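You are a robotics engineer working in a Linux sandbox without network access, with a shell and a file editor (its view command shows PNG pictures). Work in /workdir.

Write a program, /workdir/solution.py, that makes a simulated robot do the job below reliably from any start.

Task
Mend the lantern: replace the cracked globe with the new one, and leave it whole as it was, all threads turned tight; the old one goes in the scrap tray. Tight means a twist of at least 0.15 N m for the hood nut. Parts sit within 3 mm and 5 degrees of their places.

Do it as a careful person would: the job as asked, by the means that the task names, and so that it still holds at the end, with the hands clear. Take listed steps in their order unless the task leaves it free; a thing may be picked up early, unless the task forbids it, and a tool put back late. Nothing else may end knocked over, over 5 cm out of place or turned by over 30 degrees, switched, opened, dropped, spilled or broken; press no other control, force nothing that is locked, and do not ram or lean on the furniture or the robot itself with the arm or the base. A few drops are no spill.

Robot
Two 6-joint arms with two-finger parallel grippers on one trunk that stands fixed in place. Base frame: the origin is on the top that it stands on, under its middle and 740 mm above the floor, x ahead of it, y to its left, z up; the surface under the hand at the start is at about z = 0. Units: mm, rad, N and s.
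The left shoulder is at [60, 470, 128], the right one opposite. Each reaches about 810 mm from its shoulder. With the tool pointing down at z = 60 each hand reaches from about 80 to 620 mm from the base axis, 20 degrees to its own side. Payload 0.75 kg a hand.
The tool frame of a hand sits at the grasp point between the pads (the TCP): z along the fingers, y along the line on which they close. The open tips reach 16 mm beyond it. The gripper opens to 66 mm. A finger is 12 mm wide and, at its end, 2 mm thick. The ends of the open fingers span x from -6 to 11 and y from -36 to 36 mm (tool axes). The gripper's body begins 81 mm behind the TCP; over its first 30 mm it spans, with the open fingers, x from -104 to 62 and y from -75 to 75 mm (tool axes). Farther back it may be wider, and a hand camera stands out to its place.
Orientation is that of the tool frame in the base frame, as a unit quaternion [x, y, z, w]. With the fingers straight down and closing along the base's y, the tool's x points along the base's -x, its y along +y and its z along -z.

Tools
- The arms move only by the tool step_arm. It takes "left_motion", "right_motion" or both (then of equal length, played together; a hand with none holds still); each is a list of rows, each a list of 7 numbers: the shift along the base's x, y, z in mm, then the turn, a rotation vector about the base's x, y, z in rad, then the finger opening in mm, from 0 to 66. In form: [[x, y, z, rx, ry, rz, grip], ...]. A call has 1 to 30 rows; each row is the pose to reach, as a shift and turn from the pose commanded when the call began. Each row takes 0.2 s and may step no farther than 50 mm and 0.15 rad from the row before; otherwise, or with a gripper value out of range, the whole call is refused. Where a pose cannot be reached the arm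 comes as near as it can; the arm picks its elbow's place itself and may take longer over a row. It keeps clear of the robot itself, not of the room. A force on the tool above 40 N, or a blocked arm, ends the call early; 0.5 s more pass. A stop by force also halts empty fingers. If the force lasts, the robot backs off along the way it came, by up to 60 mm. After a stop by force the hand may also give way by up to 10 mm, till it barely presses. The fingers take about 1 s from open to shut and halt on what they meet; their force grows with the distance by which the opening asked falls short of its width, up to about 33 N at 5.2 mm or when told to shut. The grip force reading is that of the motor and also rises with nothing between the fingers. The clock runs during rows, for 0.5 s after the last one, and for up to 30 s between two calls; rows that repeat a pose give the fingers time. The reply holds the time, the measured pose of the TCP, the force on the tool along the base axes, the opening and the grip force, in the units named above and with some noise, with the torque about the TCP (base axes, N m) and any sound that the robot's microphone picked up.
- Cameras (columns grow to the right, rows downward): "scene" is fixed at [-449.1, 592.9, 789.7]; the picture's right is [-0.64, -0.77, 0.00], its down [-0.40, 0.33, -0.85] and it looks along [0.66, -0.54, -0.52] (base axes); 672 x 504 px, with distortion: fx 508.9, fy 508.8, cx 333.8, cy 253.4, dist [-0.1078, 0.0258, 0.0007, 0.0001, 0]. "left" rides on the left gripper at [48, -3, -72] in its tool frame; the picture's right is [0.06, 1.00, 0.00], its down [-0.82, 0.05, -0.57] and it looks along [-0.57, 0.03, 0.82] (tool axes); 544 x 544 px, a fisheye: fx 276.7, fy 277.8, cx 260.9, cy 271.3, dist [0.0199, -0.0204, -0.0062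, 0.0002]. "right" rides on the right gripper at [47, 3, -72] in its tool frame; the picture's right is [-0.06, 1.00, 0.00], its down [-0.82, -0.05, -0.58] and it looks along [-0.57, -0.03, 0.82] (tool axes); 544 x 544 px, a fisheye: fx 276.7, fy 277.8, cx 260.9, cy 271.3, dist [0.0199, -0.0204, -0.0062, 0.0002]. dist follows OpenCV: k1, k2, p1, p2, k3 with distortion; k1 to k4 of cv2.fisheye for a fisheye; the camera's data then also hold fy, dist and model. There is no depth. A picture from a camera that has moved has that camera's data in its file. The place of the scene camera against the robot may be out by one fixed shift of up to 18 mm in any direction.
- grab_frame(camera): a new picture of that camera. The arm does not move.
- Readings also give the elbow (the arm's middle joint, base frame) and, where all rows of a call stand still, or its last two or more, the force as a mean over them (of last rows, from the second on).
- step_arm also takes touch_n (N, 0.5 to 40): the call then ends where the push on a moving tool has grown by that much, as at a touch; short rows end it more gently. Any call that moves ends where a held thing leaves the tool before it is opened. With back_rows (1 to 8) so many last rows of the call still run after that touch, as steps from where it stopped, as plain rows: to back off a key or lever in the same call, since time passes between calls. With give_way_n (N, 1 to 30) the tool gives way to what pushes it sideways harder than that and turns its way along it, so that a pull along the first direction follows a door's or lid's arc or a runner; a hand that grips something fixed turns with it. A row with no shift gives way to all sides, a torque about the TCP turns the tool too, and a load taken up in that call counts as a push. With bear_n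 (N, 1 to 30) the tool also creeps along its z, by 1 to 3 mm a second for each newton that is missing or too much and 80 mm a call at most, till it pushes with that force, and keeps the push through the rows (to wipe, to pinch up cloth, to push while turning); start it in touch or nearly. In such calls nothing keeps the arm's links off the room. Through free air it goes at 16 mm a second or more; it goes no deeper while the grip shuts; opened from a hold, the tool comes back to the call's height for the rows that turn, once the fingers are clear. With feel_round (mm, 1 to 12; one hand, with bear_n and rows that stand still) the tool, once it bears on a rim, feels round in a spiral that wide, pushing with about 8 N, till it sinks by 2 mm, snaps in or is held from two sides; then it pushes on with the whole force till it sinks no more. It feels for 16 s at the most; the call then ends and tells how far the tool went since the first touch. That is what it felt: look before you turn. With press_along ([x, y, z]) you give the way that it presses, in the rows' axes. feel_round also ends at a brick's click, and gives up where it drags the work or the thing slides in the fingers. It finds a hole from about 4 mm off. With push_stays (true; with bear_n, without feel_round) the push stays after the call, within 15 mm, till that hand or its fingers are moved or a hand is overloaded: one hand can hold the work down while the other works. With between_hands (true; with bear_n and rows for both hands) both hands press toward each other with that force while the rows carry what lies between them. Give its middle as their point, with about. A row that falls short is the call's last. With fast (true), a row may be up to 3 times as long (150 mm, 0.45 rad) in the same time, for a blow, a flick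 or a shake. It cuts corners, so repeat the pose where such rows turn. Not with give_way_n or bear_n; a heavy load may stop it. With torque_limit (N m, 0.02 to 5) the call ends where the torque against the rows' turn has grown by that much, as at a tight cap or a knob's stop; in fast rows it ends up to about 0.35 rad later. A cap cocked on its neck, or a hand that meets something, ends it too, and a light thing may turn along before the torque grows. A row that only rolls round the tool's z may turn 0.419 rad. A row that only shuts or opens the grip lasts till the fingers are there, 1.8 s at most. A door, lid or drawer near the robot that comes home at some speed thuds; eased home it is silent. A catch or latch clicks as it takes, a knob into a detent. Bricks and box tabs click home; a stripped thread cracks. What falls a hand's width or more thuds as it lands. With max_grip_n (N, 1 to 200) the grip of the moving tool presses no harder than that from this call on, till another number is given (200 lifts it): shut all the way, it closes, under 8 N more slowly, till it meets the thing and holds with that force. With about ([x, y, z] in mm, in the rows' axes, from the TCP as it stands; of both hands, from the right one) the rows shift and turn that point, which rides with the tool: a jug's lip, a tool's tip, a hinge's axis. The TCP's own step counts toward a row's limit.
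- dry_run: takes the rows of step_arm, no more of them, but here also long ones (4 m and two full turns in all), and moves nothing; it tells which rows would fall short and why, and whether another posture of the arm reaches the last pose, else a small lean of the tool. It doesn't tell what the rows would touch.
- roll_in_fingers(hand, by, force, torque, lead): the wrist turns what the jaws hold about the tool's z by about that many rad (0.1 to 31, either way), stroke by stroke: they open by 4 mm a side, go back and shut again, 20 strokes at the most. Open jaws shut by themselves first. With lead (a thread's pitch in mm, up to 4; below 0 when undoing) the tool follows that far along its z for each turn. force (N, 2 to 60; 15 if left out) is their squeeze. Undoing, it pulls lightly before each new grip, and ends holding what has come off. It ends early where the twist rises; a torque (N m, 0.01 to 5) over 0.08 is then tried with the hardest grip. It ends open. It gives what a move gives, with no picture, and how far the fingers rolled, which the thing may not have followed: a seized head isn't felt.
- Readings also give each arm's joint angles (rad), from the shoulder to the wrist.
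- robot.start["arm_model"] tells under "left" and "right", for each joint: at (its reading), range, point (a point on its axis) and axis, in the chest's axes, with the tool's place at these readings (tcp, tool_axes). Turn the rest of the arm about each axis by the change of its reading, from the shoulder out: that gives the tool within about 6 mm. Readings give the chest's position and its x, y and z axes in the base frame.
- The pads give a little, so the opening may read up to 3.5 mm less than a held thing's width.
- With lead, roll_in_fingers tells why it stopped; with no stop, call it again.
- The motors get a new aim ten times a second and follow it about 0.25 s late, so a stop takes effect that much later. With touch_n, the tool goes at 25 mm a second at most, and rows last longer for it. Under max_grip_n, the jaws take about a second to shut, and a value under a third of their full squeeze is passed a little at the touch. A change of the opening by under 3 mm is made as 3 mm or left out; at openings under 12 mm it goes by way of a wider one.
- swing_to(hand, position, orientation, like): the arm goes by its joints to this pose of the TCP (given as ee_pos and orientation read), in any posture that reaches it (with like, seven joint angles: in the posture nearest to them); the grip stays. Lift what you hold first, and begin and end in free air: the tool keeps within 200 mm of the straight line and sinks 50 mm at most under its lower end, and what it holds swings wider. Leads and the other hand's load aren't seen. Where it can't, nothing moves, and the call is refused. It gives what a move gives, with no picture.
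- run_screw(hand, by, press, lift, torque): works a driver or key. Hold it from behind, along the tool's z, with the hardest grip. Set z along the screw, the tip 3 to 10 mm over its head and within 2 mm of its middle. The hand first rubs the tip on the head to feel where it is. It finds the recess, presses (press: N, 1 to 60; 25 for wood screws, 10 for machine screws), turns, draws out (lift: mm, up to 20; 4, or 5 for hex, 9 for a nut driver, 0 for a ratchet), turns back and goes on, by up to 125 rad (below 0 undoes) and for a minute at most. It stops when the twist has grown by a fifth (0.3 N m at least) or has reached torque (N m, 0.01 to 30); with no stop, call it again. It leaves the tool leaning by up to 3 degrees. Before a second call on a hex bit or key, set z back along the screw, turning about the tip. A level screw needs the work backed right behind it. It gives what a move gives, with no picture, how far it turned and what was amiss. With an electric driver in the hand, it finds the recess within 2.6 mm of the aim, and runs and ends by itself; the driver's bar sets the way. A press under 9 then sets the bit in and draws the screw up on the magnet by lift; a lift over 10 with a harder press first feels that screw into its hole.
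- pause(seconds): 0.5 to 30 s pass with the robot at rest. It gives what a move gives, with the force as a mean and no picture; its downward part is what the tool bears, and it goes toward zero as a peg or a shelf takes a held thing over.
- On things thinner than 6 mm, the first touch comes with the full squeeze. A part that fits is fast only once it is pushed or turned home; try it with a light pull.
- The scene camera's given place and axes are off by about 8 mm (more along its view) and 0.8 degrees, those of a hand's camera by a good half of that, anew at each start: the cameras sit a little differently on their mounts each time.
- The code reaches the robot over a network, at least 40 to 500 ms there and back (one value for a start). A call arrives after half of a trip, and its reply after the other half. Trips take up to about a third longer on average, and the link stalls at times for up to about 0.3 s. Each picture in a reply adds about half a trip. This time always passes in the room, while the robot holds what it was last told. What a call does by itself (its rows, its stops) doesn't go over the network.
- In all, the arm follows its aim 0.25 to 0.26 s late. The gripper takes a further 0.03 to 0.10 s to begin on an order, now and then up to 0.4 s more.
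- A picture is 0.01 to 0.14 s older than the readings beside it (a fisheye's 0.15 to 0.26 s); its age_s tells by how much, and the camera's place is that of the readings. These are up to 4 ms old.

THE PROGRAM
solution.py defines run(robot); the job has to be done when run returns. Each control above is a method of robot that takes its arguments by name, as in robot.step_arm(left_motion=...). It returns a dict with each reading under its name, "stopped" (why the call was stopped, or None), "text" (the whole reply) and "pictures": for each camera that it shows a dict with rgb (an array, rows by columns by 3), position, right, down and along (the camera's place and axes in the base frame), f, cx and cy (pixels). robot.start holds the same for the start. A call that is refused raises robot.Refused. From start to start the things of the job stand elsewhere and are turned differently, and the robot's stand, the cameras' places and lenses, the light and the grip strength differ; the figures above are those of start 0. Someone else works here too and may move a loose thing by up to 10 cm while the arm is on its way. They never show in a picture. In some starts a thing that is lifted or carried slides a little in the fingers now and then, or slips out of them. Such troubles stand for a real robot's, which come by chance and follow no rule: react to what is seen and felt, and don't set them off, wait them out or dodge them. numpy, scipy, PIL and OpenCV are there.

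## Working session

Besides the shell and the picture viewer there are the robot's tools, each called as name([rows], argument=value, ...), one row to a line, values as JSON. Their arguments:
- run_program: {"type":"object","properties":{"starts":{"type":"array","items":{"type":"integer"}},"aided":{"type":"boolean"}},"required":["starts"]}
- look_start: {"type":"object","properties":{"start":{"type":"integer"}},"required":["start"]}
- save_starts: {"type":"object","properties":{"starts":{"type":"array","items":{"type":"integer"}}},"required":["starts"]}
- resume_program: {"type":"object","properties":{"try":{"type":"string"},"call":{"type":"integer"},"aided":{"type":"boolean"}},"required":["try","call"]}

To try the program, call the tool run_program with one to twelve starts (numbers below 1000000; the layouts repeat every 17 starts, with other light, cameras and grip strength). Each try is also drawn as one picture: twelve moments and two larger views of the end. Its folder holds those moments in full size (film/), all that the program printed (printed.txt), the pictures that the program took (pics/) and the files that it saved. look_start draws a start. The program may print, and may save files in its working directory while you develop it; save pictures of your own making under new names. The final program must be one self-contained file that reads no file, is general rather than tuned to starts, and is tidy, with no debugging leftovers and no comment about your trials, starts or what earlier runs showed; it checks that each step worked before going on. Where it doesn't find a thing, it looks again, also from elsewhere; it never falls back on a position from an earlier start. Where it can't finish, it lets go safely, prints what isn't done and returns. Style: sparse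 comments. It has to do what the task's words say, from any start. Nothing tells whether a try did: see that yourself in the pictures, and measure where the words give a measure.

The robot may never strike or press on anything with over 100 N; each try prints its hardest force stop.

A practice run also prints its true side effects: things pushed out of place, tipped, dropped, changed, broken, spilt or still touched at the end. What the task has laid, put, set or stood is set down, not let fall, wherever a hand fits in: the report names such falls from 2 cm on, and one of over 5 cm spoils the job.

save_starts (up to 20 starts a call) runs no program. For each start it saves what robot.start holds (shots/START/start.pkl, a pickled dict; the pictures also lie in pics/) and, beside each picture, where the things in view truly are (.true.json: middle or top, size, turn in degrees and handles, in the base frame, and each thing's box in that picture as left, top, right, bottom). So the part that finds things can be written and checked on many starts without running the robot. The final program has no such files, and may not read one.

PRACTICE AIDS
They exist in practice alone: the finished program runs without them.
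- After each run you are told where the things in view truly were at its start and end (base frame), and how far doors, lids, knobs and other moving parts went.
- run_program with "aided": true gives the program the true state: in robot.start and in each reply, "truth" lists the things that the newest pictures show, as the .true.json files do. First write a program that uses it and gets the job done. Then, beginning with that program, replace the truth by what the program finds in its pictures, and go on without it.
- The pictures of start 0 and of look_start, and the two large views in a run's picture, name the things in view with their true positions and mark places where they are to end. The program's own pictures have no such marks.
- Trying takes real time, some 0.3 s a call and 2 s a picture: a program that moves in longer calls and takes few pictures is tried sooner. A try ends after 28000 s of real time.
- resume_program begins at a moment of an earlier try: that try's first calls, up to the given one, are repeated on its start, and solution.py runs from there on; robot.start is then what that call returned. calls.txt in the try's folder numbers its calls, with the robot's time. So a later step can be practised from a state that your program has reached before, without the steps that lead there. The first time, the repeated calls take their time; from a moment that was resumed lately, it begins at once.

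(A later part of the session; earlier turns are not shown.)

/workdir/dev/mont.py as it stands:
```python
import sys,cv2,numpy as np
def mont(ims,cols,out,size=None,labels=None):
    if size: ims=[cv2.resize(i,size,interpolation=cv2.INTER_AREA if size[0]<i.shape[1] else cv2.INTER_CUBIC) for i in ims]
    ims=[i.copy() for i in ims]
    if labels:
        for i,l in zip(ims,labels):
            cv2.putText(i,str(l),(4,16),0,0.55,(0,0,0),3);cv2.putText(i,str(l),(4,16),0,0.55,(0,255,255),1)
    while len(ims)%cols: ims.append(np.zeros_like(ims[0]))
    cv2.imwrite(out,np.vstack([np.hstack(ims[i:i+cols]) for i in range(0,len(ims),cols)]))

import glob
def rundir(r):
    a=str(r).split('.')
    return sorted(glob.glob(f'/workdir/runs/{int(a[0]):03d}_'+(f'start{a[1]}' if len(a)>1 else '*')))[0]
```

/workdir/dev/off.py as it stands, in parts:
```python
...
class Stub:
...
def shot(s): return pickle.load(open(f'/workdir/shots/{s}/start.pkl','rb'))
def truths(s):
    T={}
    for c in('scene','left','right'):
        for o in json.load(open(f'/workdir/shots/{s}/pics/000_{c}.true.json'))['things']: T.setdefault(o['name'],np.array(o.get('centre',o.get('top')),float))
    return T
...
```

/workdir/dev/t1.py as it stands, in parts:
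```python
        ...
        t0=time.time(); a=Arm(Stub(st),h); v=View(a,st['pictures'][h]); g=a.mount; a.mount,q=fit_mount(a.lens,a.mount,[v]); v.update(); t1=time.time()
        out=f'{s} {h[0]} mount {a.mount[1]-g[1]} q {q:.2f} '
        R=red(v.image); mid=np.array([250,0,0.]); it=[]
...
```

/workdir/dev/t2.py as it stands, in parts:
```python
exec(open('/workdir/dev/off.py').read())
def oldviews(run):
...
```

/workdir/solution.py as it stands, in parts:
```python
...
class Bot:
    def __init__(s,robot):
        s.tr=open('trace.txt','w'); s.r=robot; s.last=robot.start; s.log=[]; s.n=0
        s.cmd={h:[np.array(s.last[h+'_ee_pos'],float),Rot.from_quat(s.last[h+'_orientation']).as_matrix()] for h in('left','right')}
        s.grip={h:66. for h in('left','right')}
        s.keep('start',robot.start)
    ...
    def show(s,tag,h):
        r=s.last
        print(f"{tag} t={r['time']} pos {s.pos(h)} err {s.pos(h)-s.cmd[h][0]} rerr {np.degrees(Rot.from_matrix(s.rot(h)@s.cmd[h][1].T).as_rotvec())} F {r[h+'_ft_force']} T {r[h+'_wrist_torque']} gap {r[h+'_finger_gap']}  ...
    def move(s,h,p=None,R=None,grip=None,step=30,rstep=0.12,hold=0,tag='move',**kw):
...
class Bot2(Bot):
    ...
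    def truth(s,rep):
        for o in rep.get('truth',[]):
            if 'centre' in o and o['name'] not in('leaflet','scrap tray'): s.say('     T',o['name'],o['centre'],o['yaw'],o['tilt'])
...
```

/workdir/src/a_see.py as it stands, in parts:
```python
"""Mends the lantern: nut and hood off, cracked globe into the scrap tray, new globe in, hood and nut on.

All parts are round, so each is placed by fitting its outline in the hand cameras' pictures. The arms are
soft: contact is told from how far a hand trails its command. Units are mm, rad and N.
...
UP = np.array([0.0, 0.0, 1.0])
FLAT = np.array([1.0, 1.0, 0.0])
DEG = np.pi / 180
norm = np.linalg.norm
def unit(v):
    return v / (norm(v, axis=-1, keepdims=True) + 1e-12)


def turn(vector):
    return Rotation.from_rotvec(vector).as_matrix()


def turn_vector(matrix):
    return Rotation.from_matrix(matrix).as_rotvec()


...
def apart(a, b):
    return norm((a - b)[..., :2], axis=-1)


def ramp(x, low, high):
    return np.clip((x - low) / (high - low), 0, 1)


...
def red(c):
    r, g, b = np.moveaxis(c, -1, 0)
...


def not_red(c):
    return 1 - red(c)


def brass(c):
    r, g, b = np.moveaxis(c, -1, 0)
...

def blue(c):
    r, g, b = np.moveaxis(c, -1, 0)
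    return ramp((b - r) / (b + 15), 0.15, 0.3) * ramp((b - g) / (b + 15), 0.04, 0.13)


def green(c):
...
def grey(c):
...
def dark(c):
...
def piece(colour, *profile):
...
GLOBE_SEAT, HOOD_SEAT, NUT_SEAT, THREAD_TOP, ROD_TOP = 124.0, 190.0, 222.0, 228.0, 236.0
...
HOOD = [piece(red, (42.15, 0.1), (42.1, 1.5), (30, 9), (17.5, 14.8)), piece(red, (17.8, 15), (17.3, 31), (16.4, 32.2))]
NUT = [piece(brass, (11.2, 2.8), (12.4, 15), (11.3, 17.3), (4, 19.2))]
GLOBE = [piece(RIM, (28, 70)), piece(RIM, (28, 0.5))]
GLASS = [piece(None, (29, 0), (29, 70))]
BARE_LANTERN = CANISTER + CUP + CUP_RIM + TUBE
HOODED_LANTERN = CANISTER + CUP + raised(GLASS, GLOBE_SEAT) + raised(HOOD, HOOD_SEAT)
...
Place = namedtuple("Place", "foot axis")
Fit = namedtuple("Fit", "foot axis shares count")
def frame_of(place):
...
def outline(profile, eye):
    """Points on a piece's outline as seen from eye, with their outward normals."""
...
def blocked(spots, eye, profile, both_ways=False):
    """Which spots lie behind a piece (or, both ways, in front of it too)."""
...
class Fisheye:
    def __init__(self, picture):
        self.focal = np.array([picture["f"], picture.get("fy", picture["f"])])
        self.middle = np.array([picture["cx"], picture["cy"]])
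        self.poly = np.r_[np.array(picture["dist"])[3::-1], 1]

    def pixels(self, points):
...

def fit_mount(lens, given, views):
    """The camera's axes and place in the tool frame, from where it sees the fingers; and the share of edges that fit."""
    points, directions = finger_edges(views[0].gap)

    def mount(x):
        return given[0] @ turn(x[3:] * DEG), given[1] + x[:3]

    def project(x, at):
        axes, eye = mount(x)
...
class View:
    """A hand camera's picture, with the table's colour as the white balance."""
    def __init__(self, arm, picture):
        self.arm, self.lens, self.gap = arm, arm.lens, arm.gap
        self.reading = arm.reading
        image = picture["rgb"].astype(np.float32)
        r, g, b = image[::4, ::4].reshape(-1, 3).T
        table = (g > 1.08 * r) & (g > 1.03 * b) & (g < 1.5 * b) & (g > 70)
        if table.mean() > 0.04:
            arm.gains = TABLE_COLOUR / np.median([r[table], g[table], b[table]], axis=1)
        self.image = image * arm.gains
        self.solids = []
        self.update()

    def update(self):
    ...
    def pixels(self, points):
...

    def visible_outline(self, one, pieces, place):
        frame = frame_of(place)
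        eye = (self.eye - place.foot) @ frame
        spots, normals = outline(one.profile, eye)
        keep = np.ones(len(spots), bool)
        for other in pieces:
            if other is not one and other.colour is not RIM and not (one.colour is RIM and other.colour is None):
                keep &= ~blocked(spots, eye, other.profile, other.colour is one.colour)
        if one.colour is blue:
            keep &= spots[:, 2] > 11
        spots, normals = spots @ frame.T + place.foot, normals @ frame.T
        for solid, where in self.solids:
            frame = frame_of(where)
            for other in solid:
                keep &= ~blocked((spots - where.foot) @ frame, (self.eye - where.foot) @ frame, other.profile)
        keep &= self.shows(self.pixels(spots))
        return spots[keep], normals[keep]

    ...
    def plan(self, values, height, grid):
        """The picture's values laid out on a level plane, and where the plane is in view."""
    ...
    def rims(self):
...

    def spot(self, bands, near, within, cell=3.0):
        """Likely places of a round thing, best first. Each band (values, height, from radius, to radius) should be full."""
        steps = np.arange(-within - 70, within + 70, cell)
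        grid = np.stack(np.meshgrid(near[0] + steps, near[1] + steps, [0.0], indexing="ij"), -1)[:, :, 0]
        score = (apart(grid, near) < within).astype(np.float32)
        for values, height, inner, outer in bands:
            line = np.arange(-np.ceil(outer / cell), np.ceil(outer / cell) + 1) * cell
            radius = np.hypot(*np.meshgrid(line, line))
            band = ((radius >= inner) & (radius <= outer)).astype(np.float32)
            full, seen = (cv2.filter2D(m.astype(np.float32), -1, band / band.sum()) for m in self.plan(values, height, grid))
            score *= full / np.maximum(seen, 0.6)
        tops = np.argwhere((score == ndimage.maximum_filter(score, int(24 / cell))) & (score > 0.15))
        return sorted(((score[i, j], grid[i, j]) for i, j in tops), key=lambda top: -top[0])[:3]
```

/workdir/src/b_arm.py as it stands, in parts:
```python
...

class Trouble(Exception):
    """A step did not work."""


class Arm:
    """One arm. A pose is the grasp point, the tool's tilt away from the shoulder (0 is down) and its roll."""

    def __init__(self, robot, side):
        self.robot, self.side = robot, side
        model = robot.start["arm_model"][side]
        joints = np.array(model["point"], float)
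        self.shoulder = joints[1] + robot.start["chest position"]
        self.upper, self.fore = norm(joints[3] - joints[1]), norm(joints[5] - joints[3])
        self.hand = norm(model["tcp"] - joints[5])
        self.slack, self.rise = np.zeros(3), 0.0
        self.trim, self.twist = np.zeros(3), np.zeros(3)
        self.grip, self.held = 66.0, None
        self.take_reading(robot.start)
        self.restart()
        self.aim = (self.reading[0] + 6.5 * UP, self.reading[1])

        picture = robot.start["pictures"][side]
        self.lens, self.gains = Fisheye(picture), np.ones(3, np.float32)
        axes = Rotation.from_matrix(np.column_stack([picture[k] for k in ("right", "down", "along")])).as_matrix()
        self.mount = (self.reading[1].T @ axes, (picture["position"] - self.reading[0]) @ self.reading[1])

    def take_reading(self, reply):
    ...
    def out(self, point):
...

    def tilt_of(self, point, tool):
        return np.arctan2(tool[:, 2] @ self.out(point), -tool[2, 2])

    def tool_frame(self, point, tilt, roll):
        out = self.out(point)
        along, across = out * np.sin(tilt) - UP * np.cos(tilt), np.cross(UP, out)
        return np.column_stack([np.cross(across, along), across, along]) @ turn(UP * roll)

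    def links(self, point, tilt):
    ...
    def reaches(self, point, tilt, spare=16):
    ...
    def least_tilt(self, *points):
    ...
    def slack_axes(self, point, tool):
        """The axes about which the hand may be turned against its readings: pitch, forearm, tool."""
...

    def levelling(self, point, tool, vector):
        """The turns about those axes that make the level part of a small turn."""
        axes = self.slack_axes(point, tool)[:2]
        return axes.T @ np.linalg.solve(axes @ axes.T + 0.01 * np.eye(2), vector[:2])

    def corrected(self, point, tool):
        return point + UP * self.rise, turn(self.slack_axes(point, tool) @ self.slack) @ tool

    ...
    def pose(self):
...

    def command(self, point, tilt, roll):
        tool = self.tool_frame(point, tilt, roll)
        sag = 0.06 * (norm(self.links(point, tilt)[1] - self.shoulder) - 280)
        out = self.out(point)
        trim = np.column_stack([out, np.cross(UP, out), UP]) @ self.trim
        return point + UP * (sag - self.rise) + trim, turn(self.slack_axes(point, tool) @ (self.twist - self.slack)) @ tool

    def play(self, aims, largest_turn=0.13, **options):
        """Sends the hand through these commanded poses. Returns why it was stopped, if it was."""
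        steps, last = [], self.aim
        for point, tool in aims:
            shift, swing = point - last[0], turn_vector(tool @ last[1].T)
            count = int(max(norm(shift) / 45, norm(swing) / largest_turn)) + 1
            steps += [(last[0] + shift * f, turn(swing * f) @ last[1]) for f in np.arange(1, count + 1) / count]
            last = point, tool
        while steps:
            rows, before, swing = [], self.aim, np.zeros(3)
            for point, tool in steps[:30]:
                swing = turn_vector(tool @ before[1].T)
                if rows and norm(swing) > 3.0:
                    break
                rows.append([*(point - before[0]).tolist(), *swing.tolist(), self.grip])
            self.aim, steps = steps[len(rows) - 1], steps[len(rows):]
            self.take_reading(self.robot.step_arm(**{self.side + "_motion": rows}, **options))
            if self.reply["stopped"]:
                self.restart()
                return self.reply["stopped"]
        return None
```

View /workdir/view/a.png

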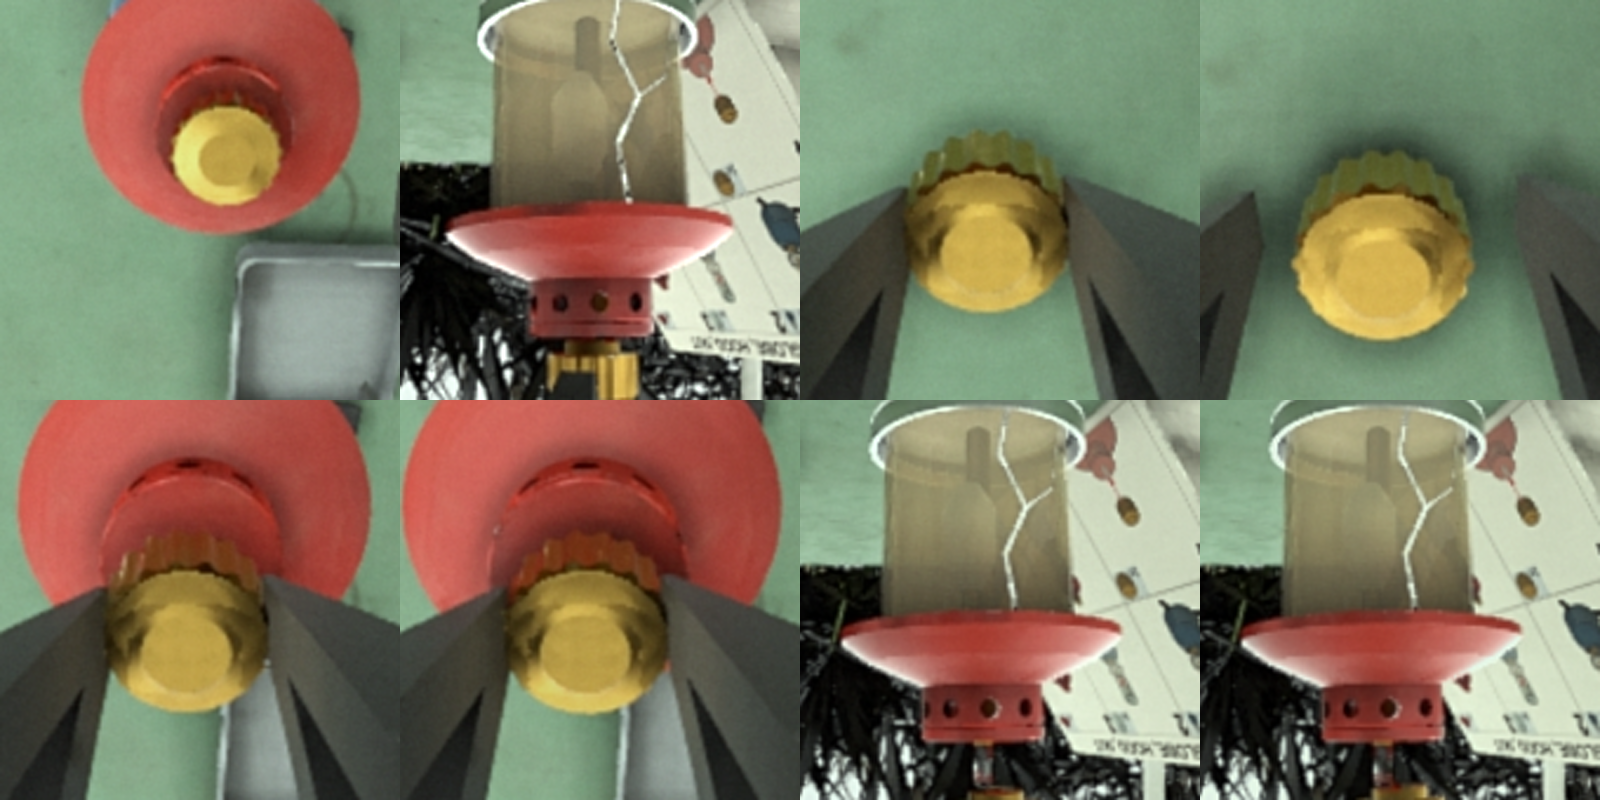

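```bash
cd /workdir; python3 - <<'EOF'
s=open('src/a_see.py').read()
s=s.replace('''def blue(c):''','''def warm(c):
    r, g, b = np.moveaxis(c, -1, 0)
    return ramp((r - b) / (r + 15), 0.15, 0.35)


def blue(c):''')
s=s.replace("NUT = [piece(brass,","NUT = [piece(warm,")
s=s.replace('''        self.solids = []
''','')
s=s.replace('''        for solid, where in self.solids:
            frame = frame_of(where)
            for other in solid:
                keep &= ~blocked((spots - where.foot) @ frame, (self.eye - where.foot) @ frame, other.profile)
''','')
s=s.replace('''    def visible_outline(self''','''    def hide(self, pieces, place):
        """Leaves out of the picture what a held part covers."""
        frame = frame_of(place)
        for one in pieces:
            spots, normals = outline(one.profile, (self.eye - place.foot) @ frame)
            edge = self.pixels((spots + 1.5 * normals) @ frame.T + place.foot)
            cv2.fillPoly(self.clear, [edge.round().astype(np.int32)], 0)

    def visible_outline(self''')
a=s.index("    def spot(self")
s=s[:a]+'''    def spot(self, bands, near, within, cell=3.0, shape=np.hypot):
        """Likely places of a thing with their scores, best first. Each band (values, height, from, to) should be full."""
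        steps = np.arange(-within - 90, within + 90, cell)
        grid = np.stack(np.meshgrid(near[0] + steps, near[1] + steps, [0.0], indexing="ij"), -1)[:, :, 0]
        score = (apart(grid, near) < within).astype(np.float32)
        for values, height, inner, outer in bands:
            line = np.arange(-np.ceil(1.6 * outer / cell), np.ceil(1.6 * outer / cell) + 1) * cell
            radius = shape(*np.meshgrid(line, line, indexing="ij"))
            band = ((radius >= inner) & (radius <= outer)).astype(np.float32)
            full, seen = (cv2.filter2D(m.astype(np.float32), -1, band / band.sum()) for m in self.plan(values, height, grid))
            score *= full / np.maximum(seen, 0.55)
        found = []
        while len(found) < 3 and score.max() > 0.15:
            best = grid[np.unravel_index(score.argmax(), score.shape)]
            found.append((score.max(), best))
            score[apart(grid, best) < 15] = 0
        return found

    def find(self, kind, near, within):
        """The best fit of a thing that stands upright within reach of near, or None."""
        guesses = [near * FLAT] + [p for _, p in self.spot(kind.bands(self), near, within, kind.cell)]
        fits = [self.fit(kind.pieces, Place(guess, UP), *kind.leeway) for guess in guesses]
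        fits = [f for f in fits if (f.shares >= kind.needs).all() and abs(f.foot[2]) < 25 and f.axis[2] > 0.98]
        return max(fits, key=lambda f: f.count, default=None)

    def find_tray(self, near, within):
        """The score and the middle of the likeliest tray."""
        bands = [(1 - green(self.image), 22, 50, 60), (green(self.image), 14, 64, 78), (grey(self.image), 10, 0, 48)]
        found = []
        for c, s in zip(np.cos(np.arange(0, 180, 12) * DEG), np.sin(np.arange(0, 180, 12) * DEG)):
            found += self.spot(bands, near, within, 4, lambda x, y: np.maximum(abs(c * x + s * y) - 10, abs(c * y - s * x)))
        return max(found, key=lambda f: f[0], default=(0, near))


def hood_bands(height):
    return lambda view: [(red(view.image), height + 10, 0, 36), (not_red(view.image), height + 5, 52, 66)]


def canister_bands(view):
    return [(blue(view.image), 55, 30, 46), (1 - blue(view.image), 50, 70, 85)]


def nut_bands(view):
    return [(brass(view.image), 15, 0, 9), (1 - brass(view.image), 12, 20, 28)]


def globe_bands(view):
    return [(view.rims(), 70, 26, 30), (1 - view.rims(), 70, 34, 42), (1 - dark(view.image), 70, 0, 24)]


# How a thing is found: its pieces, bands and cell for spot, spread and reaches for fit, least share of each outline.
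Kind = namedtuple("Kind", "pieces bands cell leeway needs")
WIDE = ((30, 10, 3), (25, 15, 8, 4, 2))
HOODED_KIND = Kind(HOODED_LANTERN, hood_bands(HOOD_SEAT), 3, WIDE, (0.15, 0.6, 0))
BARE_KIND = Kind(BARE_LANTERN, canister_bands, 3, WIDE, (0.25, 0.25, 0))
NUT_KIND = Kind(NUT, nut_bands, 2, ((10, 4, 1), (12, 6, 3, 2)), (0.5,))
HOOD_KIND = Kind(HOOD, hood_bands(0), 3, ((15, 8, 2), (20, 10, 5, 2)), (0.7, 0))
GLOBE_KIND = Kind(GLOBE, globe_bands, 2, ((10, 10, 2), (6, 5, 3, 2)), (0.7, 0))
'''
open('src/a_see.py','w').write(s)

s=open('src/b_arm.py').read()
s=s.replace('''    """A step did not work."""
''','''    """A step did not work."""


class Slipped(Trouble):
    """The held part has left the fingers."""
''')
s=s.replace('''        self.slack, self.rise = np.zeros(3), 0.0
''','''        self.slack, self.rise, self.lantern = np.zeros(3), 0.0, np.zeros(3)
        self.doubt = np.diag([4.0, 4, 4, 8, 1000, 1000]) ** 2
''')
s=s.replace('''        self.grip, self.held = 66.0, None
        self.take_reading(robot.start)
''','''        self.grip, self.part, self.hold = 66.0, None, None
        self.take_reading(robot.start)
        self.sighted_from = self.reading
''')
s=s.replace('''    def tilt_of(self''','''    def basis(self, point):
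        """Away from the shoulder, across, up."""
        return np.column_stack([self.out(point), np.cross(UP, self.out(point)), UP])

    def station(self, distance, heading, height):
        """A point by its distance from the shoulder and its heading, turned from ahead toward the other arm."""
        sideways = -np.sign(self.shoulder[1]) * np.sin(heading)
        return self.shoulder * FLAT + [distance * np.cos(heading), distance * sideways, height]

    def tilt_of(self''')
a=s.index("    def levelling"); b=s.index("    def corrected")
s=s[:a]+s[b:]
s=s.replace('''    def command(self''','''    def take_bearing(self, view, fit):
        """Kalman update of slack, rise and the lantern's place from one sight of it, standing upright on the table."""
        point, tool = view.reading
        top, axis = (fit.foot + 200 * fit.axis - view.tcp) @ view.tool, fit.axis @ view.tool
        axes = self.slack_axes(point, tool)

        def residual(x):
            frame = turn(axes @ x[:3] * DEG) @ tool
            return np.r_[point + frame @ top + [-x[4], -x[5], x[3] - 200], (frame @ axis)[:2] / DEG]

        moved = norm(point - self.sighted_from[0]) + 200 * norm(tool[:, 2] - self.sighted_from[1][:, 2])
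        self.sighted_from = view.reading
        self.doubt += np.diag([0.1, 0.1, 0.1, 0.3, 0.3, 0.3] + moved * np.array([3, 3, 2, 15, 10, 10]) / 1000) ** 2
        x = np.r_[self.slack / DEG, self.rise, self.lantern[:2]]
        r = residual(x)
        if norm(r[:2]) > 6:
            self.doubt[4:, 4:] += np.eye(2) * norm(r[:2]) ** 2
        slopes = np.column_stack([(residual(x + 0.01 * e) - r) / 0.01 for e in np.eye(6)])
        noise = np.diag([0.2, 0.2, 0.6, 0.4, 0.4] + norm(top) * np.array([4, 4, 6, 1, 1]) / 1000) ** 2
        gain = self.doubt @ slopes.T @ np.linalg.inv(slopes @ self.doubt @ slopes.T + noise)
        x, self.doubt = x - gain @ r, self.doubt - gain @ slopes @ self.doubt
        self.slack, self.rise, self.lantern = x[:3] * DEG, x[3], np.r_[x[4:], 0]

    def command(self''')
s=s.replace('''        out = self.out(point)
        trim = np.column_stack([out, np.cross(UP, out), UP]) @ self.trim
        return point + UP * (sag - self.rise) + trim, turn(self.slack_axes(point, tool) @ (self.twist - self.slack)) @ tool
''','''        return (point + UP * (sag - self.rise) + self.basis(point) @ self.trim,
                turn(self.slack_axes(point, tool) @ (self.twist - self.slack)) @ tool)
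''')
s=s.replace('''            rows, before, swing = [], self.aim, np.zeros(3)
''','''            rows, before = [], self.aim
''')
s=s.replace('''                swing = turn_vector(tool @ before[1].T)
                if rows and norm(swing) > 3.0:
''','''                swing = turn_vector(tool @ before[1].T)
                if rows and norm(swing - rows[-1][3:6]) > 0.5:
''')
s+='''
    def follow(self, goals, **options):
        self.goal = goals[-1]
        stop = self.play([self.command(*goal) for goal in goals], **options)
        if self.part and self.gap < self.part.width / 2:
            raise Slipped(f"the {self.part.name} slipped out of the {self.side} hand")
        if stop:
            raise Trouble(f"the {self.side} arm was stopped: {stop}")

    def path(self, start, end):
        """An eased swing round the shoulder from one pose to another."""
        def polar(point, tilt, roll):
            x, y, _ = point - self.shoulder
            return np.array([np.hypot(x, y), np.arctan2(y, x), point[2], tilt, roll])

        a, b = polar(*start), polar(*end)
        count = int(max(norm(end[0] - start[0]) / 28, norm((b - a)[[1, 3, 4]]) / 0.08)) + 2
        poses = [a + (b - a) * (1 - np.cos(np.pi * k / count)) / 2 for k in range(1, count + 1)]
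        return [(self.shoulder * FLAT + [d * np.cos(h), d * np.sin(h), z], tilt, roll) for d, h, z, tilt, roll in poses]

    def tilt_for(self, point, tilt):
        """That tilt, or the nearest with which the point is in reach."""
        tilts = [t for t in tilt + np.arange(-80, 81, 2) * DEG if -0.01 < t < 1.4 and self.reaches(point, t, 8)]
        if not tilts:
            raise Trouble(f"{point.round()} is out of the {self.side} arm's reach")
        return min(tilts, key=lambda t: abs(t - tilt))

    def move(self, point, tilt=0.0, roll=0.0):
        end = (point, self.tilt_for(point, tilt), roll)
        self.follow(self.path(self.goal, end) + [end])

    def travel(self, point, tilt=0.0):
        """Goes to a point by way of a height that clears everything on the table."""
        stops = [self.goal]
        if apart(point, self.goal[0]) > 25:
            for low, its_tilt, roll in (self.goal, (point, tilt, 0.0)):
                high = low * FLAT + UP * max(low[2], SAFE_HEIGHT)
                stops.append((high, self.tilt_for(high, its_tilt), roll))
        stops.append((point, self.tilt_for(point, tilt), 0.0))
        legs = [self.path(a, b) for a, b in zip(stops, stops[1:]) if norm(a[0] - b[0]) + abs(a[2] - b[2]) > 0.1]
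        self.follow(sum(legs, []) + stops[-1:])

    def settle(self, point, tilt=0.0, roll=0.0, within=0.6, lead=6.0):
        """Comes to a pose exactly. It always comes in the same way, so that the joints' friction stays the same."""
        above = point + self.basis(point) @ [lead, lead, 15]
        for _ in range(4):
            self.follow([(p, tilt, roll) for p in (above, above, point + 10 * UP, point + 5 * UP, point, point)])
            at, tool = self.pose
            off, askew = (point - at) @ self.basis(point), turn_vector(self.tool_frame(point, tilt, roll) @ tool.T)
            if norm(off * [1, 1, 0.4]) < within and norm(askew[:2]) < 0.8 * DEG:
                return
            axes = self.slack_axes(at, tool)
            self.trim = (self.trim + 0.9 * off).clip(-15, 15)
            self.twist = (self.twist + np.linalg.solve(axes.T @ axes + 0.1 * np.eye(3), axes.T @ askew)).clip(-0.08, 0.08)

    def plumb(self, height, pace=5.0):
        """Goes straight up or down. Returns how far above that height the hand ends."""
        point, tilt, roll = self.goal
        heights = np.linspace(point[2], height, int(abs(height - point[2]) / pace) + 2)
        self.follow([(point * FLAT + z * UP, tilt, roll) for z in [*heights[1:], height]])
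        return self.pose[0][2] - height

    def draw(self, height):
        """A long way straight up or down, steering back to the line after each stretch."""
        stretch = 10
        while abs(height - self.goal[0][2]) > 0.1:
            self.plumb(self.goal[0][2] + np.clip(height - self.goal[0][2], -stretch, stretch), stretch / 4)
            point = self.goal[0]
            self.trim[0] = np.clip(self.trim[0] + 0.8 * (point - self.pose[0]) @ self.out(point), -15, 15)
            stretch = min(2 * stretch, 32)

    def roll(self, angle, pace=0.4, **options):
        """Rolls the wrist alone. Returns why it was stopped, if it was."""
        point, tilt, start = self.goal
        rolls = np.linspace(0, angle - start, int(abs(angle - start) / pace) + 2)[1:]
        self.goal = (point, tilt, angle)
        return self.play([(self.aim[0], self.aim[1] @ turn(UP * r)) for r in rolls], 0.41, **options)

    def shut(self, force):
        self.grip = 0.0
        self.play([self.aim], max_grip_n=force)
        return self.gap

    def open(self, gap=66.0):
        self.grip, self.part = float(gap), None
        self.play([self.aim])

    def look(self):
        return View(self, self.robot.grab_frame(camera=self.side)["pictures"][self.side])

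    def grasp(self, part, foot):
        """Shuts on a part that stands at foot. Returns whether it has it."""
        point, tool = self.pose
        if abs(self.shut(part.force) - part.width) > 3:
            self.open(part.opening)
            return False
        self.part, self.hold = part, Place((foot - point) @ tool * [1, 0, 1], UP @ tool * [1, 0, 1])
        return True

    @property
    def load(self):
        """Where the held part is."""
        point, tool = self.pose
        return Place(point + tool @ self.hold.foot, tool @ unit(self.hold.axis))

    def carrying(self, foot):
        """The grasp point and tilt with which the held part stands upright at foot."""
        tilt = np.arctan2(-self.hold.axis[0], -self.hold.axis[2])
        point = foot
        for _ in range(3):
            point = foot - self.tool_frame(point, tilt, 0) @ self.hold.foot
        return point, tilt
'''
s=s.replace('''class Trouble(Exception):''','''SAFE_HEIGHT = 305.0


class Trouble(Exception):''')
open('src/b_arm.py','w').write(s)
EOF
cat > src/c_job.py <<'EOF'


# ---------------------------------------------------------------- the job

# Heights are above a part's foot (top, grasp), or of its foot on the lantern (seat; catch, where it rests if off centre).
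Part = namedtuple("Part", "name kind body width opening force top grasp seat catch")
NUT_PART = Part("nut", NUT_KIND, NUT, 23.4, 46, 20, 20, 18, THREAD_TOP, ROD_TOP)
HOOD_PART = Part("hood", HOOD_KIND, HOOD, 35, 58, 18, 32, 33, HOOD_SEAT, 208)
OLD_GLOBE = Part("cracked globe", GLOBE_KIND, GLASS, 57.5, 66, 12, 70, 50, GLOBE_SEAT, 132.5)
NEW_GLOBE = OLD_GLOBE._replace(name="new globe")

TABLE_MIDDLE = np.array([250.0, 0, 0])
PLAN = np.stack(np.meshgrid(np.arange(-200, 800, 8.0), np.arange(-700, 700, 8.0), [0.0], indexing="ij"), -1)[:, :, 0]
STROKE, SCREW_HEIGHT, SCREW_REACH = 2.75, 245.0, 485.0


class Job:
    def __init__(self, robot):
        self.robot = robot
        self.arms = [Arm(robot, side) for side in ("right", "left")]
        self.fitted = [OLD_GLOBE, HOOD_PART, NUT_PART]
        self.places, self.tray = {}, None
        self.free = np.zeros(PLAN.shape[:2], bool)

    # ---- looking

    def lookouts(self, arm):
        """Pictures from a few places high over the arm's side of the table."""
        for distance, heading in ((280, 15), (280, 45), (280, 72), (400, 60), (400, 30)):
            arm.travel(arm.station(distance, heading * DEG, 350))
            yield self.look(arm)

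    def look(self, arm):
        view = arm.look()
        if arm.part:
            view.hide(arm.part.body, arm.load)
        return view

    def sight_lantern(self, view, within=130):
        arm = view.arm
        near = arm.lantern if within < 200 else TABLE_MIDDLE
        fit = view.find(HOODED_KIND if HOOD_PART in self.fitted else BARE_KIND, near, within)
        if fit:
            arm.take_bearing(view, fit)
        return fit

    def seek_lantern(self, arm):
        if not any(self.sight_lantern(view, 450) for view in self.lookouts(arm)):
            raise Trouble("the lantern is not in sight")

    def survey(self):
        globes, trays, lantern = [], [], None
        for arm in self.arms:
            views = []
            for view in self.lookouts(arm):
                views.append(view)
                if len(views) == 3:
                    break
            arm.mount, quality = fit_mount(arm.lens, arm.mount, views)
            for view in views:
                view.update()
                if self.sight_lantern(view, 450):
                    lantern = arm.lantern
            for view in views:
                view.update()
                self.free |= view.plan(green(view.image), 0, PLAN)[0] > 0.5
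                globes.append(view.find(GLOBE_KIND, TABLE_MIDDLE, 480))
                trays.append(view.find_tray(TABLE_MIDDLE, 480))
            self.park(arm)
        globes = [fit for fit in globes if fit]
        score, self.tray = max(trays, key=lambda tray: tray[0])
        if lantern is None or not globes or score < 0.4:
            raise Trouble("the lantern, the new globe or the scrap tray is not in sight")
        self.places[NEW_GLOBE.name] = max(globes, key=lambda fit: fit.count).foot * FLAT
        for arm in self.arms:
            if not arm.lantern.any():
                arm.lantern = lantern
        self.fitter = min(self.arms, key=lambda arm: apart(arm.shoulder, lantern))

    def park(self, arm):
        arm.travel(arm.station(250, 8 * DEG, 360))

    def room_for(self, arm):
        """A clear spot on the table, well in the arm's reach."""
        free = ndimage.binary_closing(self.free, iterations=2)
        distance = apart(PLAN, arm.shoulder)
        margins = [8 * ndimage.distance_transform_edt(free) - 100, apart(PLAN, arm.lantern) - 165,
                   norm(PLAN, axis=-1) - 160, distance - 210, 460 - distance, PLAN[..., 0] - 60]
        margins += [apart(PLAN, place) - 105 for place in self.places.values()]
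        score = np.minimum(np.min(margins, axis=0), 15) - 0.02 * apart(PLAN, arm.lantern)
        if score.max() < -45:
            raise Trouble("there is no room on the table")
        return PLAN[np.unravel_index(score.argmax(), score.shape)]

    def face_lantern(self, arm, offset, tilt, within=1.0):
        """Brings the hand to an offset (out, across, up) from the lantern, as that is seen from there."""
        arm.doubt[4:, 4:] += 4 * np.eye(2)
        for _ in range(5):
            before = np.r_[arm.lantern[:2], arm.rise / 2, arm.slack[:2] * 60]
            point = arm.lantern + arm.basis(arm.lantern) @ offset
            if norm(point - arm.goal[0]) > 25:
                arm.travel(point + 15 * UP, tilt)
            arm.settle(point, arm.tilt_for(point + 15 * UP, tilt), within=0.7 * within)
            view = self.look(arm)
            if not self.sight_lantern(view):
                self.seek_lantern(arm)
            elif norm(np.r_[arm.lantern[:2], arm.rise / 2, arm.slack[:2] * 60] - before) < within:
                return view
        raise Trouble("the lantern does not stay in place")

    def check_hold(self, arm):
        """Measures how the held part sits in the fingers."""
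        view = arm.look()
        fit = view.fit(arm.part.kind.pieces, arm.load, (3, 3, 3), (10, 6, 4, 2))
        if fit.shares[0] > 0.5:
            arm.hold = Place((fit.foot - view.tcp) @ view.tool, fit.axis @ view.tool)
        return fit

    # ---- moving parts

    def tilt_with(self, arm, part, *feet):
        """The least tilt with which the arm can lift a part over the rod and stand it at these places."""
        points = [arm.lantern + UP * (ROD_TOP + 22 + part.grasp)] + [foot + UP * part.grasp for foot in feet]
        return arm.least_tilt(*points)

    def lift_off(self, arm, part, tilt):
        """Takes the uppermost part off the lantern."""
        arm.open(part.opening)
        if tilt > 25 * DEG:
            self.face_lantern(arm, (-90, 0, 240), tilt, 4)
            arm.move(arm.lantern + UP * 255, tilt)
        elif apart(arm.goal[0], arm.lantern) > 10:
            self.face_lantern(arm, (0, 0, 295), tilt, 4)
        for _ in range(3):
            self.face_lantern(arm, (0, 0, part.seat + part.top + 22), tilt)
            arm.plumb(part.seat + part.grasp)
            if arm.grasp(part, arm.lantern + UP * part.seat):
                break
        else:
            raise Trouble(f"the {part.name} cannot be grasped")
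        trim = arm.trim.copy()
        arm.draw(ROD_TOP + 16 + part.grasp)
        arm.trim = trim
        self.fitted.remove(part)
        self.check_hold(arm)

    def set_down(self, arm, foot):
        """Stands the held part at foot, by touch."""
        part = arm.part
        point, tilt = arm.carrying(foot + 35 * UP)
        arm.travel(point + 15 * UP, tilt)
        self.check_hold(arm)
        arm.settle(*arm.carrying(foot + 16 * UP), within=1.5)
        before = arm.plumb(arm.goal[0][2] - 6, 3)
        for _ in range(8):
            lag = arm.plumb(arm.goal[0][2] - 4, 2) - before
            if lag > 3:
                break
        else:
            raise Trouble(f"the {part.name} does not come to rest")
        arm.plumb(arm.goal[0][2] + lag - 1)
        self.places[part.name] = arm.load.foot * FLAT
        arm.open(part.opening)
        arm.plumb(foot[2] + part.top + 50, 8)

    def locate(self, arm, part):
        """Finds a part on the table from where the hand is."""
        fit = self.look(arm).find(part.kind, self.places[part.name], 130)
        if fit:
            self.places[part.name] = fit.foot * FLAT
        return fit

    def pick_up(self, arm, part, tilt):
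        arm.open(part.opening)
        for _ in range(4):
            near = self.places[part.name]
            arm.travel(near + UP * (part.top + 90), tilt)
            fit = self.locate(arm, part)
            for _ in range(3):
                if not fit:
                    break
                near = fit.foot
                arm.travel(near + UP * (part.top + 37), tilt)
                arm.settle(near + UP * (part.top + 22), tilt)
                fit = self.locate(arm, part)
                if fit and norm((fit.foot - near) * [1, 1, 0.4]) < 1.5:
                    arm.plumb(fit.foot[2] + part.grasp)
                    if arm.grasp(part, fit.foot):
                        arm.plumb(arm.goal[0][2] + 40)
                        del self.places[part.name]
                        self.check_hold(arm)
                        return
                    break
        raise Trouble(f"the {part.name} cannot be picked up")

    def put_on(self, arm, part):
        """Lowers the held part over the rod, and tries again a little aside wherever it catches."""
        for offset in ((0, 0), (2.5, 0), (-2.5, 0), (0, 2.5), (0, -2.5), (2.5, 2.5), (-2.5, -2.5), (2.5, -2.5), (-2.5, 2.5)):
            point, tilt = arm.carrying(arm.lantern + UP * (ROD_TOP + 14))
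            if part is not NUT_PART:
                for across in (70, -70):
                    self.face_lantern(arm, (0, across, point[2]), tilt, 3)
            else:
                self.face_lantern(arm, (0, 0, point[2]), tilt)
            if part is not NUT_PART:
                self.check_hold(arm)
            aim = arm.lantern + arm.basis(arm.lantern) @ [*offset, 0]
            point, tilt = arm.carrying(aim + UP * (ROD_TOP + 8))
            arm.move(point + 15 * UP, tilt)
            arm.settle(point, tilt)
            if part is NEW_GLOBE:
                arm.draw(arm.carrying(aim + UP * (part.catch + 20))[0][2])
                self.check_hold(arm)
                self.sight_lantern(arm.look())
                aim = arm.lantern + arm.basis(arm.lantern) @ [*offset, 0]
                arm.settle(*arm.carrying(aim + UP * (part.catch + 8)), lead=3)
            else:
                self.look(arm)
            above = arm.goal[0][2] - arm.carrying(UP * 0 + aim)[0][2]
            ground = arm.goal[0][2] - above
            lag = arm.plumb(ground + part.catch - 6, 3)
            self.look(arm)
            if lag < 3:
                lag = arm.plumb(ground + part.seat - 5, 3)
                if lag < 9:
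                    arm.plumb(arm.goal[0][2] + lag - 1)
                    self.look(arm)
                    arm.open(part.opening)
                    self.fitted.append(part)
                    arm.plumb(270, 8)
                    return
            trim = arm.trim.copy()
            arm.draw(ground + ROD_TOP + 16)
            arm.trim = trim
        raise Trouble(f"the {part.name} does not go on")

    # ---- the nut's thread

    def over_nut(self, arm):
        arm.open(NUT_PART.opening)
        if apart(arm.goal[0], arm.lantern) > 10:
            self.face_lantern(arm, (0, 0, 290), 0, 4)
        self.face_lantern(arm, (0, 0, SCREW_HEIGHT), 0)

    def bring_in_reach(self, arm):
        """Carries the lantern by its nut just so near that the wrist can stand straight over it."""
        if apart(arm.lantern, arm.shoulder) < SCREW_REACH + 8:
            return
        arm.open(NUT_PART.opening)
        tilt = arm.least_tilt(arm.lantern + 275 * UP)
        self.face_lantern(arm, (0, 0, 290), tilt, 4)
        self.face_lantern(arm, (0, 0, NUT_SEAT + 16), tilt)
        way = arm.out(arm.lantern) * (SCREW_REACH - 8 - apart(arm.lantern, arm.shoulder))
        arm.shut(30)
        point = arm.goal[0]
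        arm.plumb(point[2] + 20, 3)
        arm.follow([(point + 20 * UP + way * f, tilt, 0) for f in np.linspace(0, 1, int(norm(way) / 4) + 2)])
        arm.plumb(point[2], 2)
        arm.open(NUT_PART.opening)
        arm.lantern = arm.lantern + way
        arm.plumb(270)

    def unscrew(self):
        arm = self.fitter
        self.bring_in_reach(arm)
        self.over_nut(arm)
        for _ in range(8):
            arm.roll(STROKE)
            if abs(arm.shut(20) - NUT_PART.width) > 3:
                raise Trouble("the nut is not between the fingers")
            arm.roll(-STROKE)
            arm.open(NUT_PART.opening)
        arm.roll(0)

    def screw_on(self):
        arm = self.fitter
        self.over_nut(arm)
        for _ in range(6):
            arm.roll(-STROKE)
            arm.shut(12)
            arm.roll(STROKE)
            arm.open(NUT_PART.opening)
        arm.roll(0)
        self.face_lantern(arm, (0, 0, SCREW_HEIGHT - 4), 0)
        for _ in range(2):
            arm.roll(-STROKE)
            arm.shut(20)
            for angle in np.arange(-STROKE + 0.25, STROKE, 0.25):
                arm.roll(angle, 0.13)
                if abs(arm.reply[arm.side + "_wrist_torque"][2]) > 0.33:
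                    arm.open(NUT_PART.opening)
                    arm.roll(0)
                    arm.plumb(275)
                    self.sight_lantern(self.look(arm))
                    return
            arm.open(NUT_PART.opening)

    # ---- the steps

    def lay_aside(self, part):
        arm = self.fitter
        self.lift_off(arm, part, self.tilt_with(arm, part))
        self.set_down(arm, self.room_for(arm))

    def lay_nut_aside(self):
        self.lay_aside(NUT_PART)

    def lay_hood_aside(self):
        self.lay_aside(HOOD_PART)

    def take_turn(self, arm):
        for other in self.arms:
            if other is not arm and other.goal[0][2] < 355:
                self.park(other)

    def scrap_old_globe(self):
        arm = min(self.arms, key=lambda arm: apart(arm.shoulder, self.tray))
        self.take_turn(arm)
        tilt = self.tilt_with(arm, OLD_GLOBE, self.tray)
        self.lift_off(arm, OLD_GLOBE, tilt)
        arm.travel(self.tray + arm.basis(self.tray) @ [30, 110 * np.sign(arm.shoulder[1]), SAFE_HEIGHT], 0)
        score, tray = self.look(arm).find_tray(self.tray, 130)
        if score > 0.4:
            self.tray = tray
        self.set_down(arm, self.tray + 4 * UP)

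    def fit_new_globe(self):
        place = self.places[NEW_GLOBE.name]
        arm = min(self.arms, key=lambda arm: apart(arm.shoulder, place))
        self.take_turn(arm)
        self.pick_up(arm, NEW_GLOBE, max(self.tilt_with(arm, NEW_GLOBE, place), 16 * DEG))
        self.put_on(arm, NEW_GLOBE)

    def put_back(self, part):
        arm = self.fitter
        self.take_turn(arm)
        self.pick_up(arm, part, self.tilt_with(arm, part, self.places[part.name]))
        self.put_on(arm, part)

    def put_hood_back(self):
        self.put_back(HOOD_PART)

    def put_nut_back(self):
        self.put_back(NUT_PART)

    def clear_hands(self):
        for arm in self.arms:
            self.park(arm)

    STEPS = ("survey", "unscrew", "lay_nut_aside", "lay_hood_aside", "scrap_old_globe", "fit_new_globe",
             "put_hood_back", "put_nut_back", "screw_on", "clear_hands")


def run(robot):
    job = Job(robot)
    for step in job.STEPS:
        getattr(job, step)()
EOF
cat > dev/wrap.py <<'EOF'


# ======== development wrapper
import os, pickle, time, traceback, functools
np.set_printoptions(precision=1, suppress=True, linewidth=250)
class Dev:
    tr=None; views=[]; fits=[]; depth=0; now=0.; calls=0; truth={}; job=None
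def say(*a): print(f'{Dev.now:6.1f}'+' '*Dev.depth,*a,file=Dev.tr,flush=True)
def short(x):
    if isinstance(x,Arm): return x.side[0].upper()
    if isinstance(x,Part): return x.name
    if isinstance(x,View): return f'v{x.no}'
    if isinstance(x,Fit): return f'Fit({x.foot} tilt{x.axis[:2]/DEG} {np.array2string(x.shares,precision=2)} n{x.count})'
    if isinstance(x,(float,np.floating)): return f'{x:.2f}'
    if isinstance(x,(tuple,list)): return '('+','.join(short(y) for y in x)+')'
    return str(x)[:80]
class Rec:
    def __init__(s,robot): s.r=robot; s.start=robot.start; s.Refused=robot.Refused; s.note(robot.start)
    def note(s,rep):
        Dev.now=rep.get('time',Dev.now)
        t=rep.get('truth') or []
        for o in (t['things'] if isinstance(t,dict) else t): Dev.truth[o['name']]=o
    def __getattr__(s,name):
        def f(**kw):
            rep=getattr(s.r,name)(**kw); Dev.calls+=1; s.note(rep)
            if rep.get('stopped') or rep.get('sound'): say('!!',name,rep.get('stopped'),rep.get('sound'))
            for l in rep.get('text','').split('\n'):
                if any(w in l for w in('heard','sound','short','thud','click','crack')): say('!! text',l[:300])
            return rep
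        return f
def state(a):
    p,R=a.pose; g=a.goal; r=a.reply; h=a.side
    return (f"goal {g[0]} t{g[1]/DEG:.0f} r{g[2]:.2f} off {(p-g[0])@a.basis(p)} rot {turn_vector(R@a.tool_frame(*g).T)@a.basis(p)/DEG} trim {a.trim} gap {a.gap}"
            f" F {r[h+'_ft_force']} Tz {r[h+'_wrist_torque'][2]} #{Dev.calls}")
def trace(cls,name,after=None,enter=False):
    fn=getattr(cls,name)
    @functools.wraps(fn)
    def w(s,*a,**k):
        if enter: say('>',name,*map(short,a),k or '')
        Dev.depth+=enter
        try: r=fn(s,*a,**k)
        finally: Dev.depth-=enter
        if after:
            m=after(s,a,r)
            if m: say(name,m)
        return r
    setattr(cls,name,w)
def _view(v,a,r):
    v.no=len(Dev.views); os.makedirs('im',exist_ok=True); cv2.imwrite(f'im/{v.no:03d}.png',a[1]['rgb'][:,:,::-1])
    Dev.views.append(dict(side=v.arm.side,reading=v.reading,gap=v.gap,gains=v.arm.gains,time=Dev.now,truth={k:(o.get('centre',o.get('top')),o.get('tilt'),o.get('yaw')) for k,o in Dev.truth.items()},fits=[],held=(v.arm.part.name,tuple(v.arm.hold)) if v.arm.part else None)); _upd(v,a,r)
def _upd(v,a,r):
    if hasattr(v,'no'): Dev.views[v.no].update(mount=v.arm.mount,slack=v.arm.slack,rise=v.arm.rise)
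def _name(p): return next(k for k,x in globals().items() if x is p)
def _fit(v,a,r): Dev.views[v.no]['fits'].append((_name(a[0]),tuple(a[1]),a[2:],tuple(r)))
def _tr(n):
    o=Dev.truth.get(n); return f"true {o.get('centre',o.get('top'))} tilt {o.get('tilt')}" if o else ''
def install():
    trace(View,'__init__',_view); trace(View,'update',_upd); trace(View,'fit',_fit)
    trace(View,'find',lambda v,a,r:f'v{v.no} {_name(a[0])} {short(r)}')
    trace(View,'find_tray',lambda v,a,r:f'v{v.no} {short(r)} {_tr("scrap tray")}')
    trace(Arm,'take_bearing',lambda s,a,r:f'{s.side[0]} slack {s.slack/DEG} rise {s.rise:.1f} lantern {s.lantern[:2]} {_tr("cracked globe")}')
    for n in('follow','roll','shut','open'): trace(Arm,n,lambda s,a,r:s.side[0]+' '+state(s))
    for n in('settle','draw','travel'): trace(Arm,n,None,True)
    trace(Job,'check_hold',lambda s,a,r:f'v{len(Dev.views)-1} {short(r)} hold {a[0].hold and a[0].hold.foot} {a[0].hold and np.array(a[0].hold.axis)/DEG}')
    for n,f in list(vars(Job).items()):
        if callable(f) and n not in('__init__','look','lookouts','check_hold','sight_lantern','locate','take_turn'):
            trace(Job,n,(lambda s,a,r:short(r)) if n in('room_for','tilt_with') else None,True)
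    trace(Job,'__init__',lambda s,a,r:setattr(Dev,'job',s))
    fm=fit_mount
    def fm2(*a):
        r=fm(*a); say('mount',r[0][1],f'{r[1]:.2f}'); return r
    globals()['fit_mount']=fm2
real_run=run
def run(robot):
    Dev.tr=open('trace.txt','w'); install(); t0=time.time()
    st=dict(robot.start); st['pictures']={c:dict(p,rgb=p['rgb'][:2,:2]) for c,p in st['pictures'].items()}
    try: real_run(Rec(robot))
    except Exception as e:
        say(traceback.format_exc()); print('FAILED',repr(e)[:300])
    finally:
        pickle.dump(dict(start=st,views=Dev.views),open('log.pkl','wb')); print(f'sim {Dev.now:.0f} real {time.time()-t0:.0f} calls {Dev.calls} views {len(Dev.views)}')
EOF
cat > dev/build.sh <<'EOF'
cd /workdir; cat src/a_see.py src/b_arm.py src/c_job.py > solution.py
[ "$1" = final ] || cat dev/wrap.py >> solution.py
python3 -m py_compile solution.py && rm -rf __pycache__; python3 -m pyflakes solution.py 2>/dev/null | head
EOF
bash dev/build.sh
cat > dev/t4.py <<'EOF'
exec(open('/workdir/dev/off.py').read())
for s in range(17):
    st=shot(s); T=truths(s)
    for h in('right','left'):
        t0=time.time(); a=Arm(Stub(st),h); v=View(a,st['pictures'][h]); a.mount,q=fit_mount(a.lens,a.mount,[v]); v.update(); t1=time.time()
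        f=v.find(HOODED_KIND,np.array([250,0,0.]),450); out=f'{s} {h[0]} '
        if f: a.take_bearing(v,f); v.update(); out+=f'L {(a.lantern-T["hood nut"])[:2].round()} {a.slack/DEG} {a.rise:.1f}'
        f=v.find(GLOBE_KIND,np.array([250,0,0.]),480)
        if f: out+=f' G {(f.foot-T["new globe"])[:2].round()} {f.shares}'
        sc,p=v.find_tray(np.array([250,0,0.]),480); out+=f' T {sc:.2f} {(p-T["scrap tray"])[:2].round()}'
        print(out,round(time.time()-t1,1))
EOF
python3 dev/t4.py
```

```text
0 r L [-7. -2.] [ 1.31 -0.93 -0.04] -2.9 G [-9. -3.] [1.   0.41] T 0.48 [-15. -17.] 1.2
0 l  T 0.81 [-23.  27.] 1.0
1 r L [ 1. -3.] [ 0.81  1.   -0.02] 1.0 T 0.50 [ 2. -7.] 1.2
1 l  T 0.74 [ 2. -3.] 1.1
2 r L [ 7. -4.] [ 0.67  1.89 -0.01] 2.4 G [  2. -12.] [1.   0.07] T 0.34 [13. -5.] 1.2
2 l  T 0.79 [41. 43.] 1.1
3 r L [-4.  1.] [ 2.22 -1.62  0.05] -1.4 G [-8. -7.] [1.   0.04] T 0.84 [-1.  0.] 1.2
3 l  T 0.80 [15. 20.] 1.0
4 r  G [-9. 14.] [1.   0.14] T 0.56 [ 146. -551.] 1.1
4 l L [-2.  7.] [ 1.26  1.75 -0.02] 1.1 G [ 5. -8.] [1.   0.08] T 0.77 [-6. 17.] 1.1
5 r L [7. 5.] [ 2.99 -0.98  0.15] 3.5 G [-1. 11.] [1.   0.11] T 0.29 [ 153. -433.] 1.1
5 l  T 0.71 [41. 11.] 1.1
6 r L [-1.  2.] [ 2.42 -2.17  0.04] -0.5 G [-1. -9.] [1.   0.07] T 0.83 [ 0. -4.] 1.2
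6 l  T 0.74 [ -8. -12.] 1.1
7 r L [4. 1.] [ 0.68  1.56 -0.01] 1.8 G [ 1. -4.] [1.   0.39] T 0.59 [13. -6.] 1.2
7 l  T 0.00 [ 83. -92.] 1.0
8 r L [ 2. -0.] [-0.83  0.61 -0.01] -0.5 G [-9. -4.] [1.   0.34] T 0.44 [ 4. -2.] 1.2
8 l  T 0.25 [-4. 26.] 1.0
9 r  G [-14.   5.] [1.   0.36] T 0.74 [-22.   3.] 1.0
9 l  T 0.72 [-10.  -9.] 1.0
10 r  T 0.32 [ 164. -353.] 1.1
10 l  T 0.83 [-16.  11.] 1.0
11 r L [-4. -2.] [ 2.45 -1.17  0.03] 0.5 G [ 0. -7.] [1.   0.21] T 0.64 [  2. -15.] 1.2
11 l  T 0.59 [262. -67.] 1.0
12 r L [-5. -6.] [ 0.2  -5.26  0.11] -0.5 G [  9. -19.] [1.   0.35] T 0.47 [-15.  21.] 1.2
12 l  T 0.81 [-19.  21.] 1.0
13 r  G [4. 1.] [1.   0.31] T 0.25 [ 260. -439.] 1.2
13 l  T 0.75 [ 8. 45.] 1.1
14 r  T 0.41 [ 145. -333.] 1.1
14 l  T 0.64 [  9. -13.] 1.1
15 r L [0. 1.] [ 2.57 -3.97  0.07] 2.3 G [-9. -0.] [0.97 0.48] T 0.54 [-1. 18.] 1.2
15 l  T 0.77 [-9. 10.] 1.0
16 r L [11. 14.] [-0.74 -2.42 -0.01] 1.1 T 0.47 [ 341. -323.] 1.2
16 l  T 0.15 [ 13. -31.] 0.9
```

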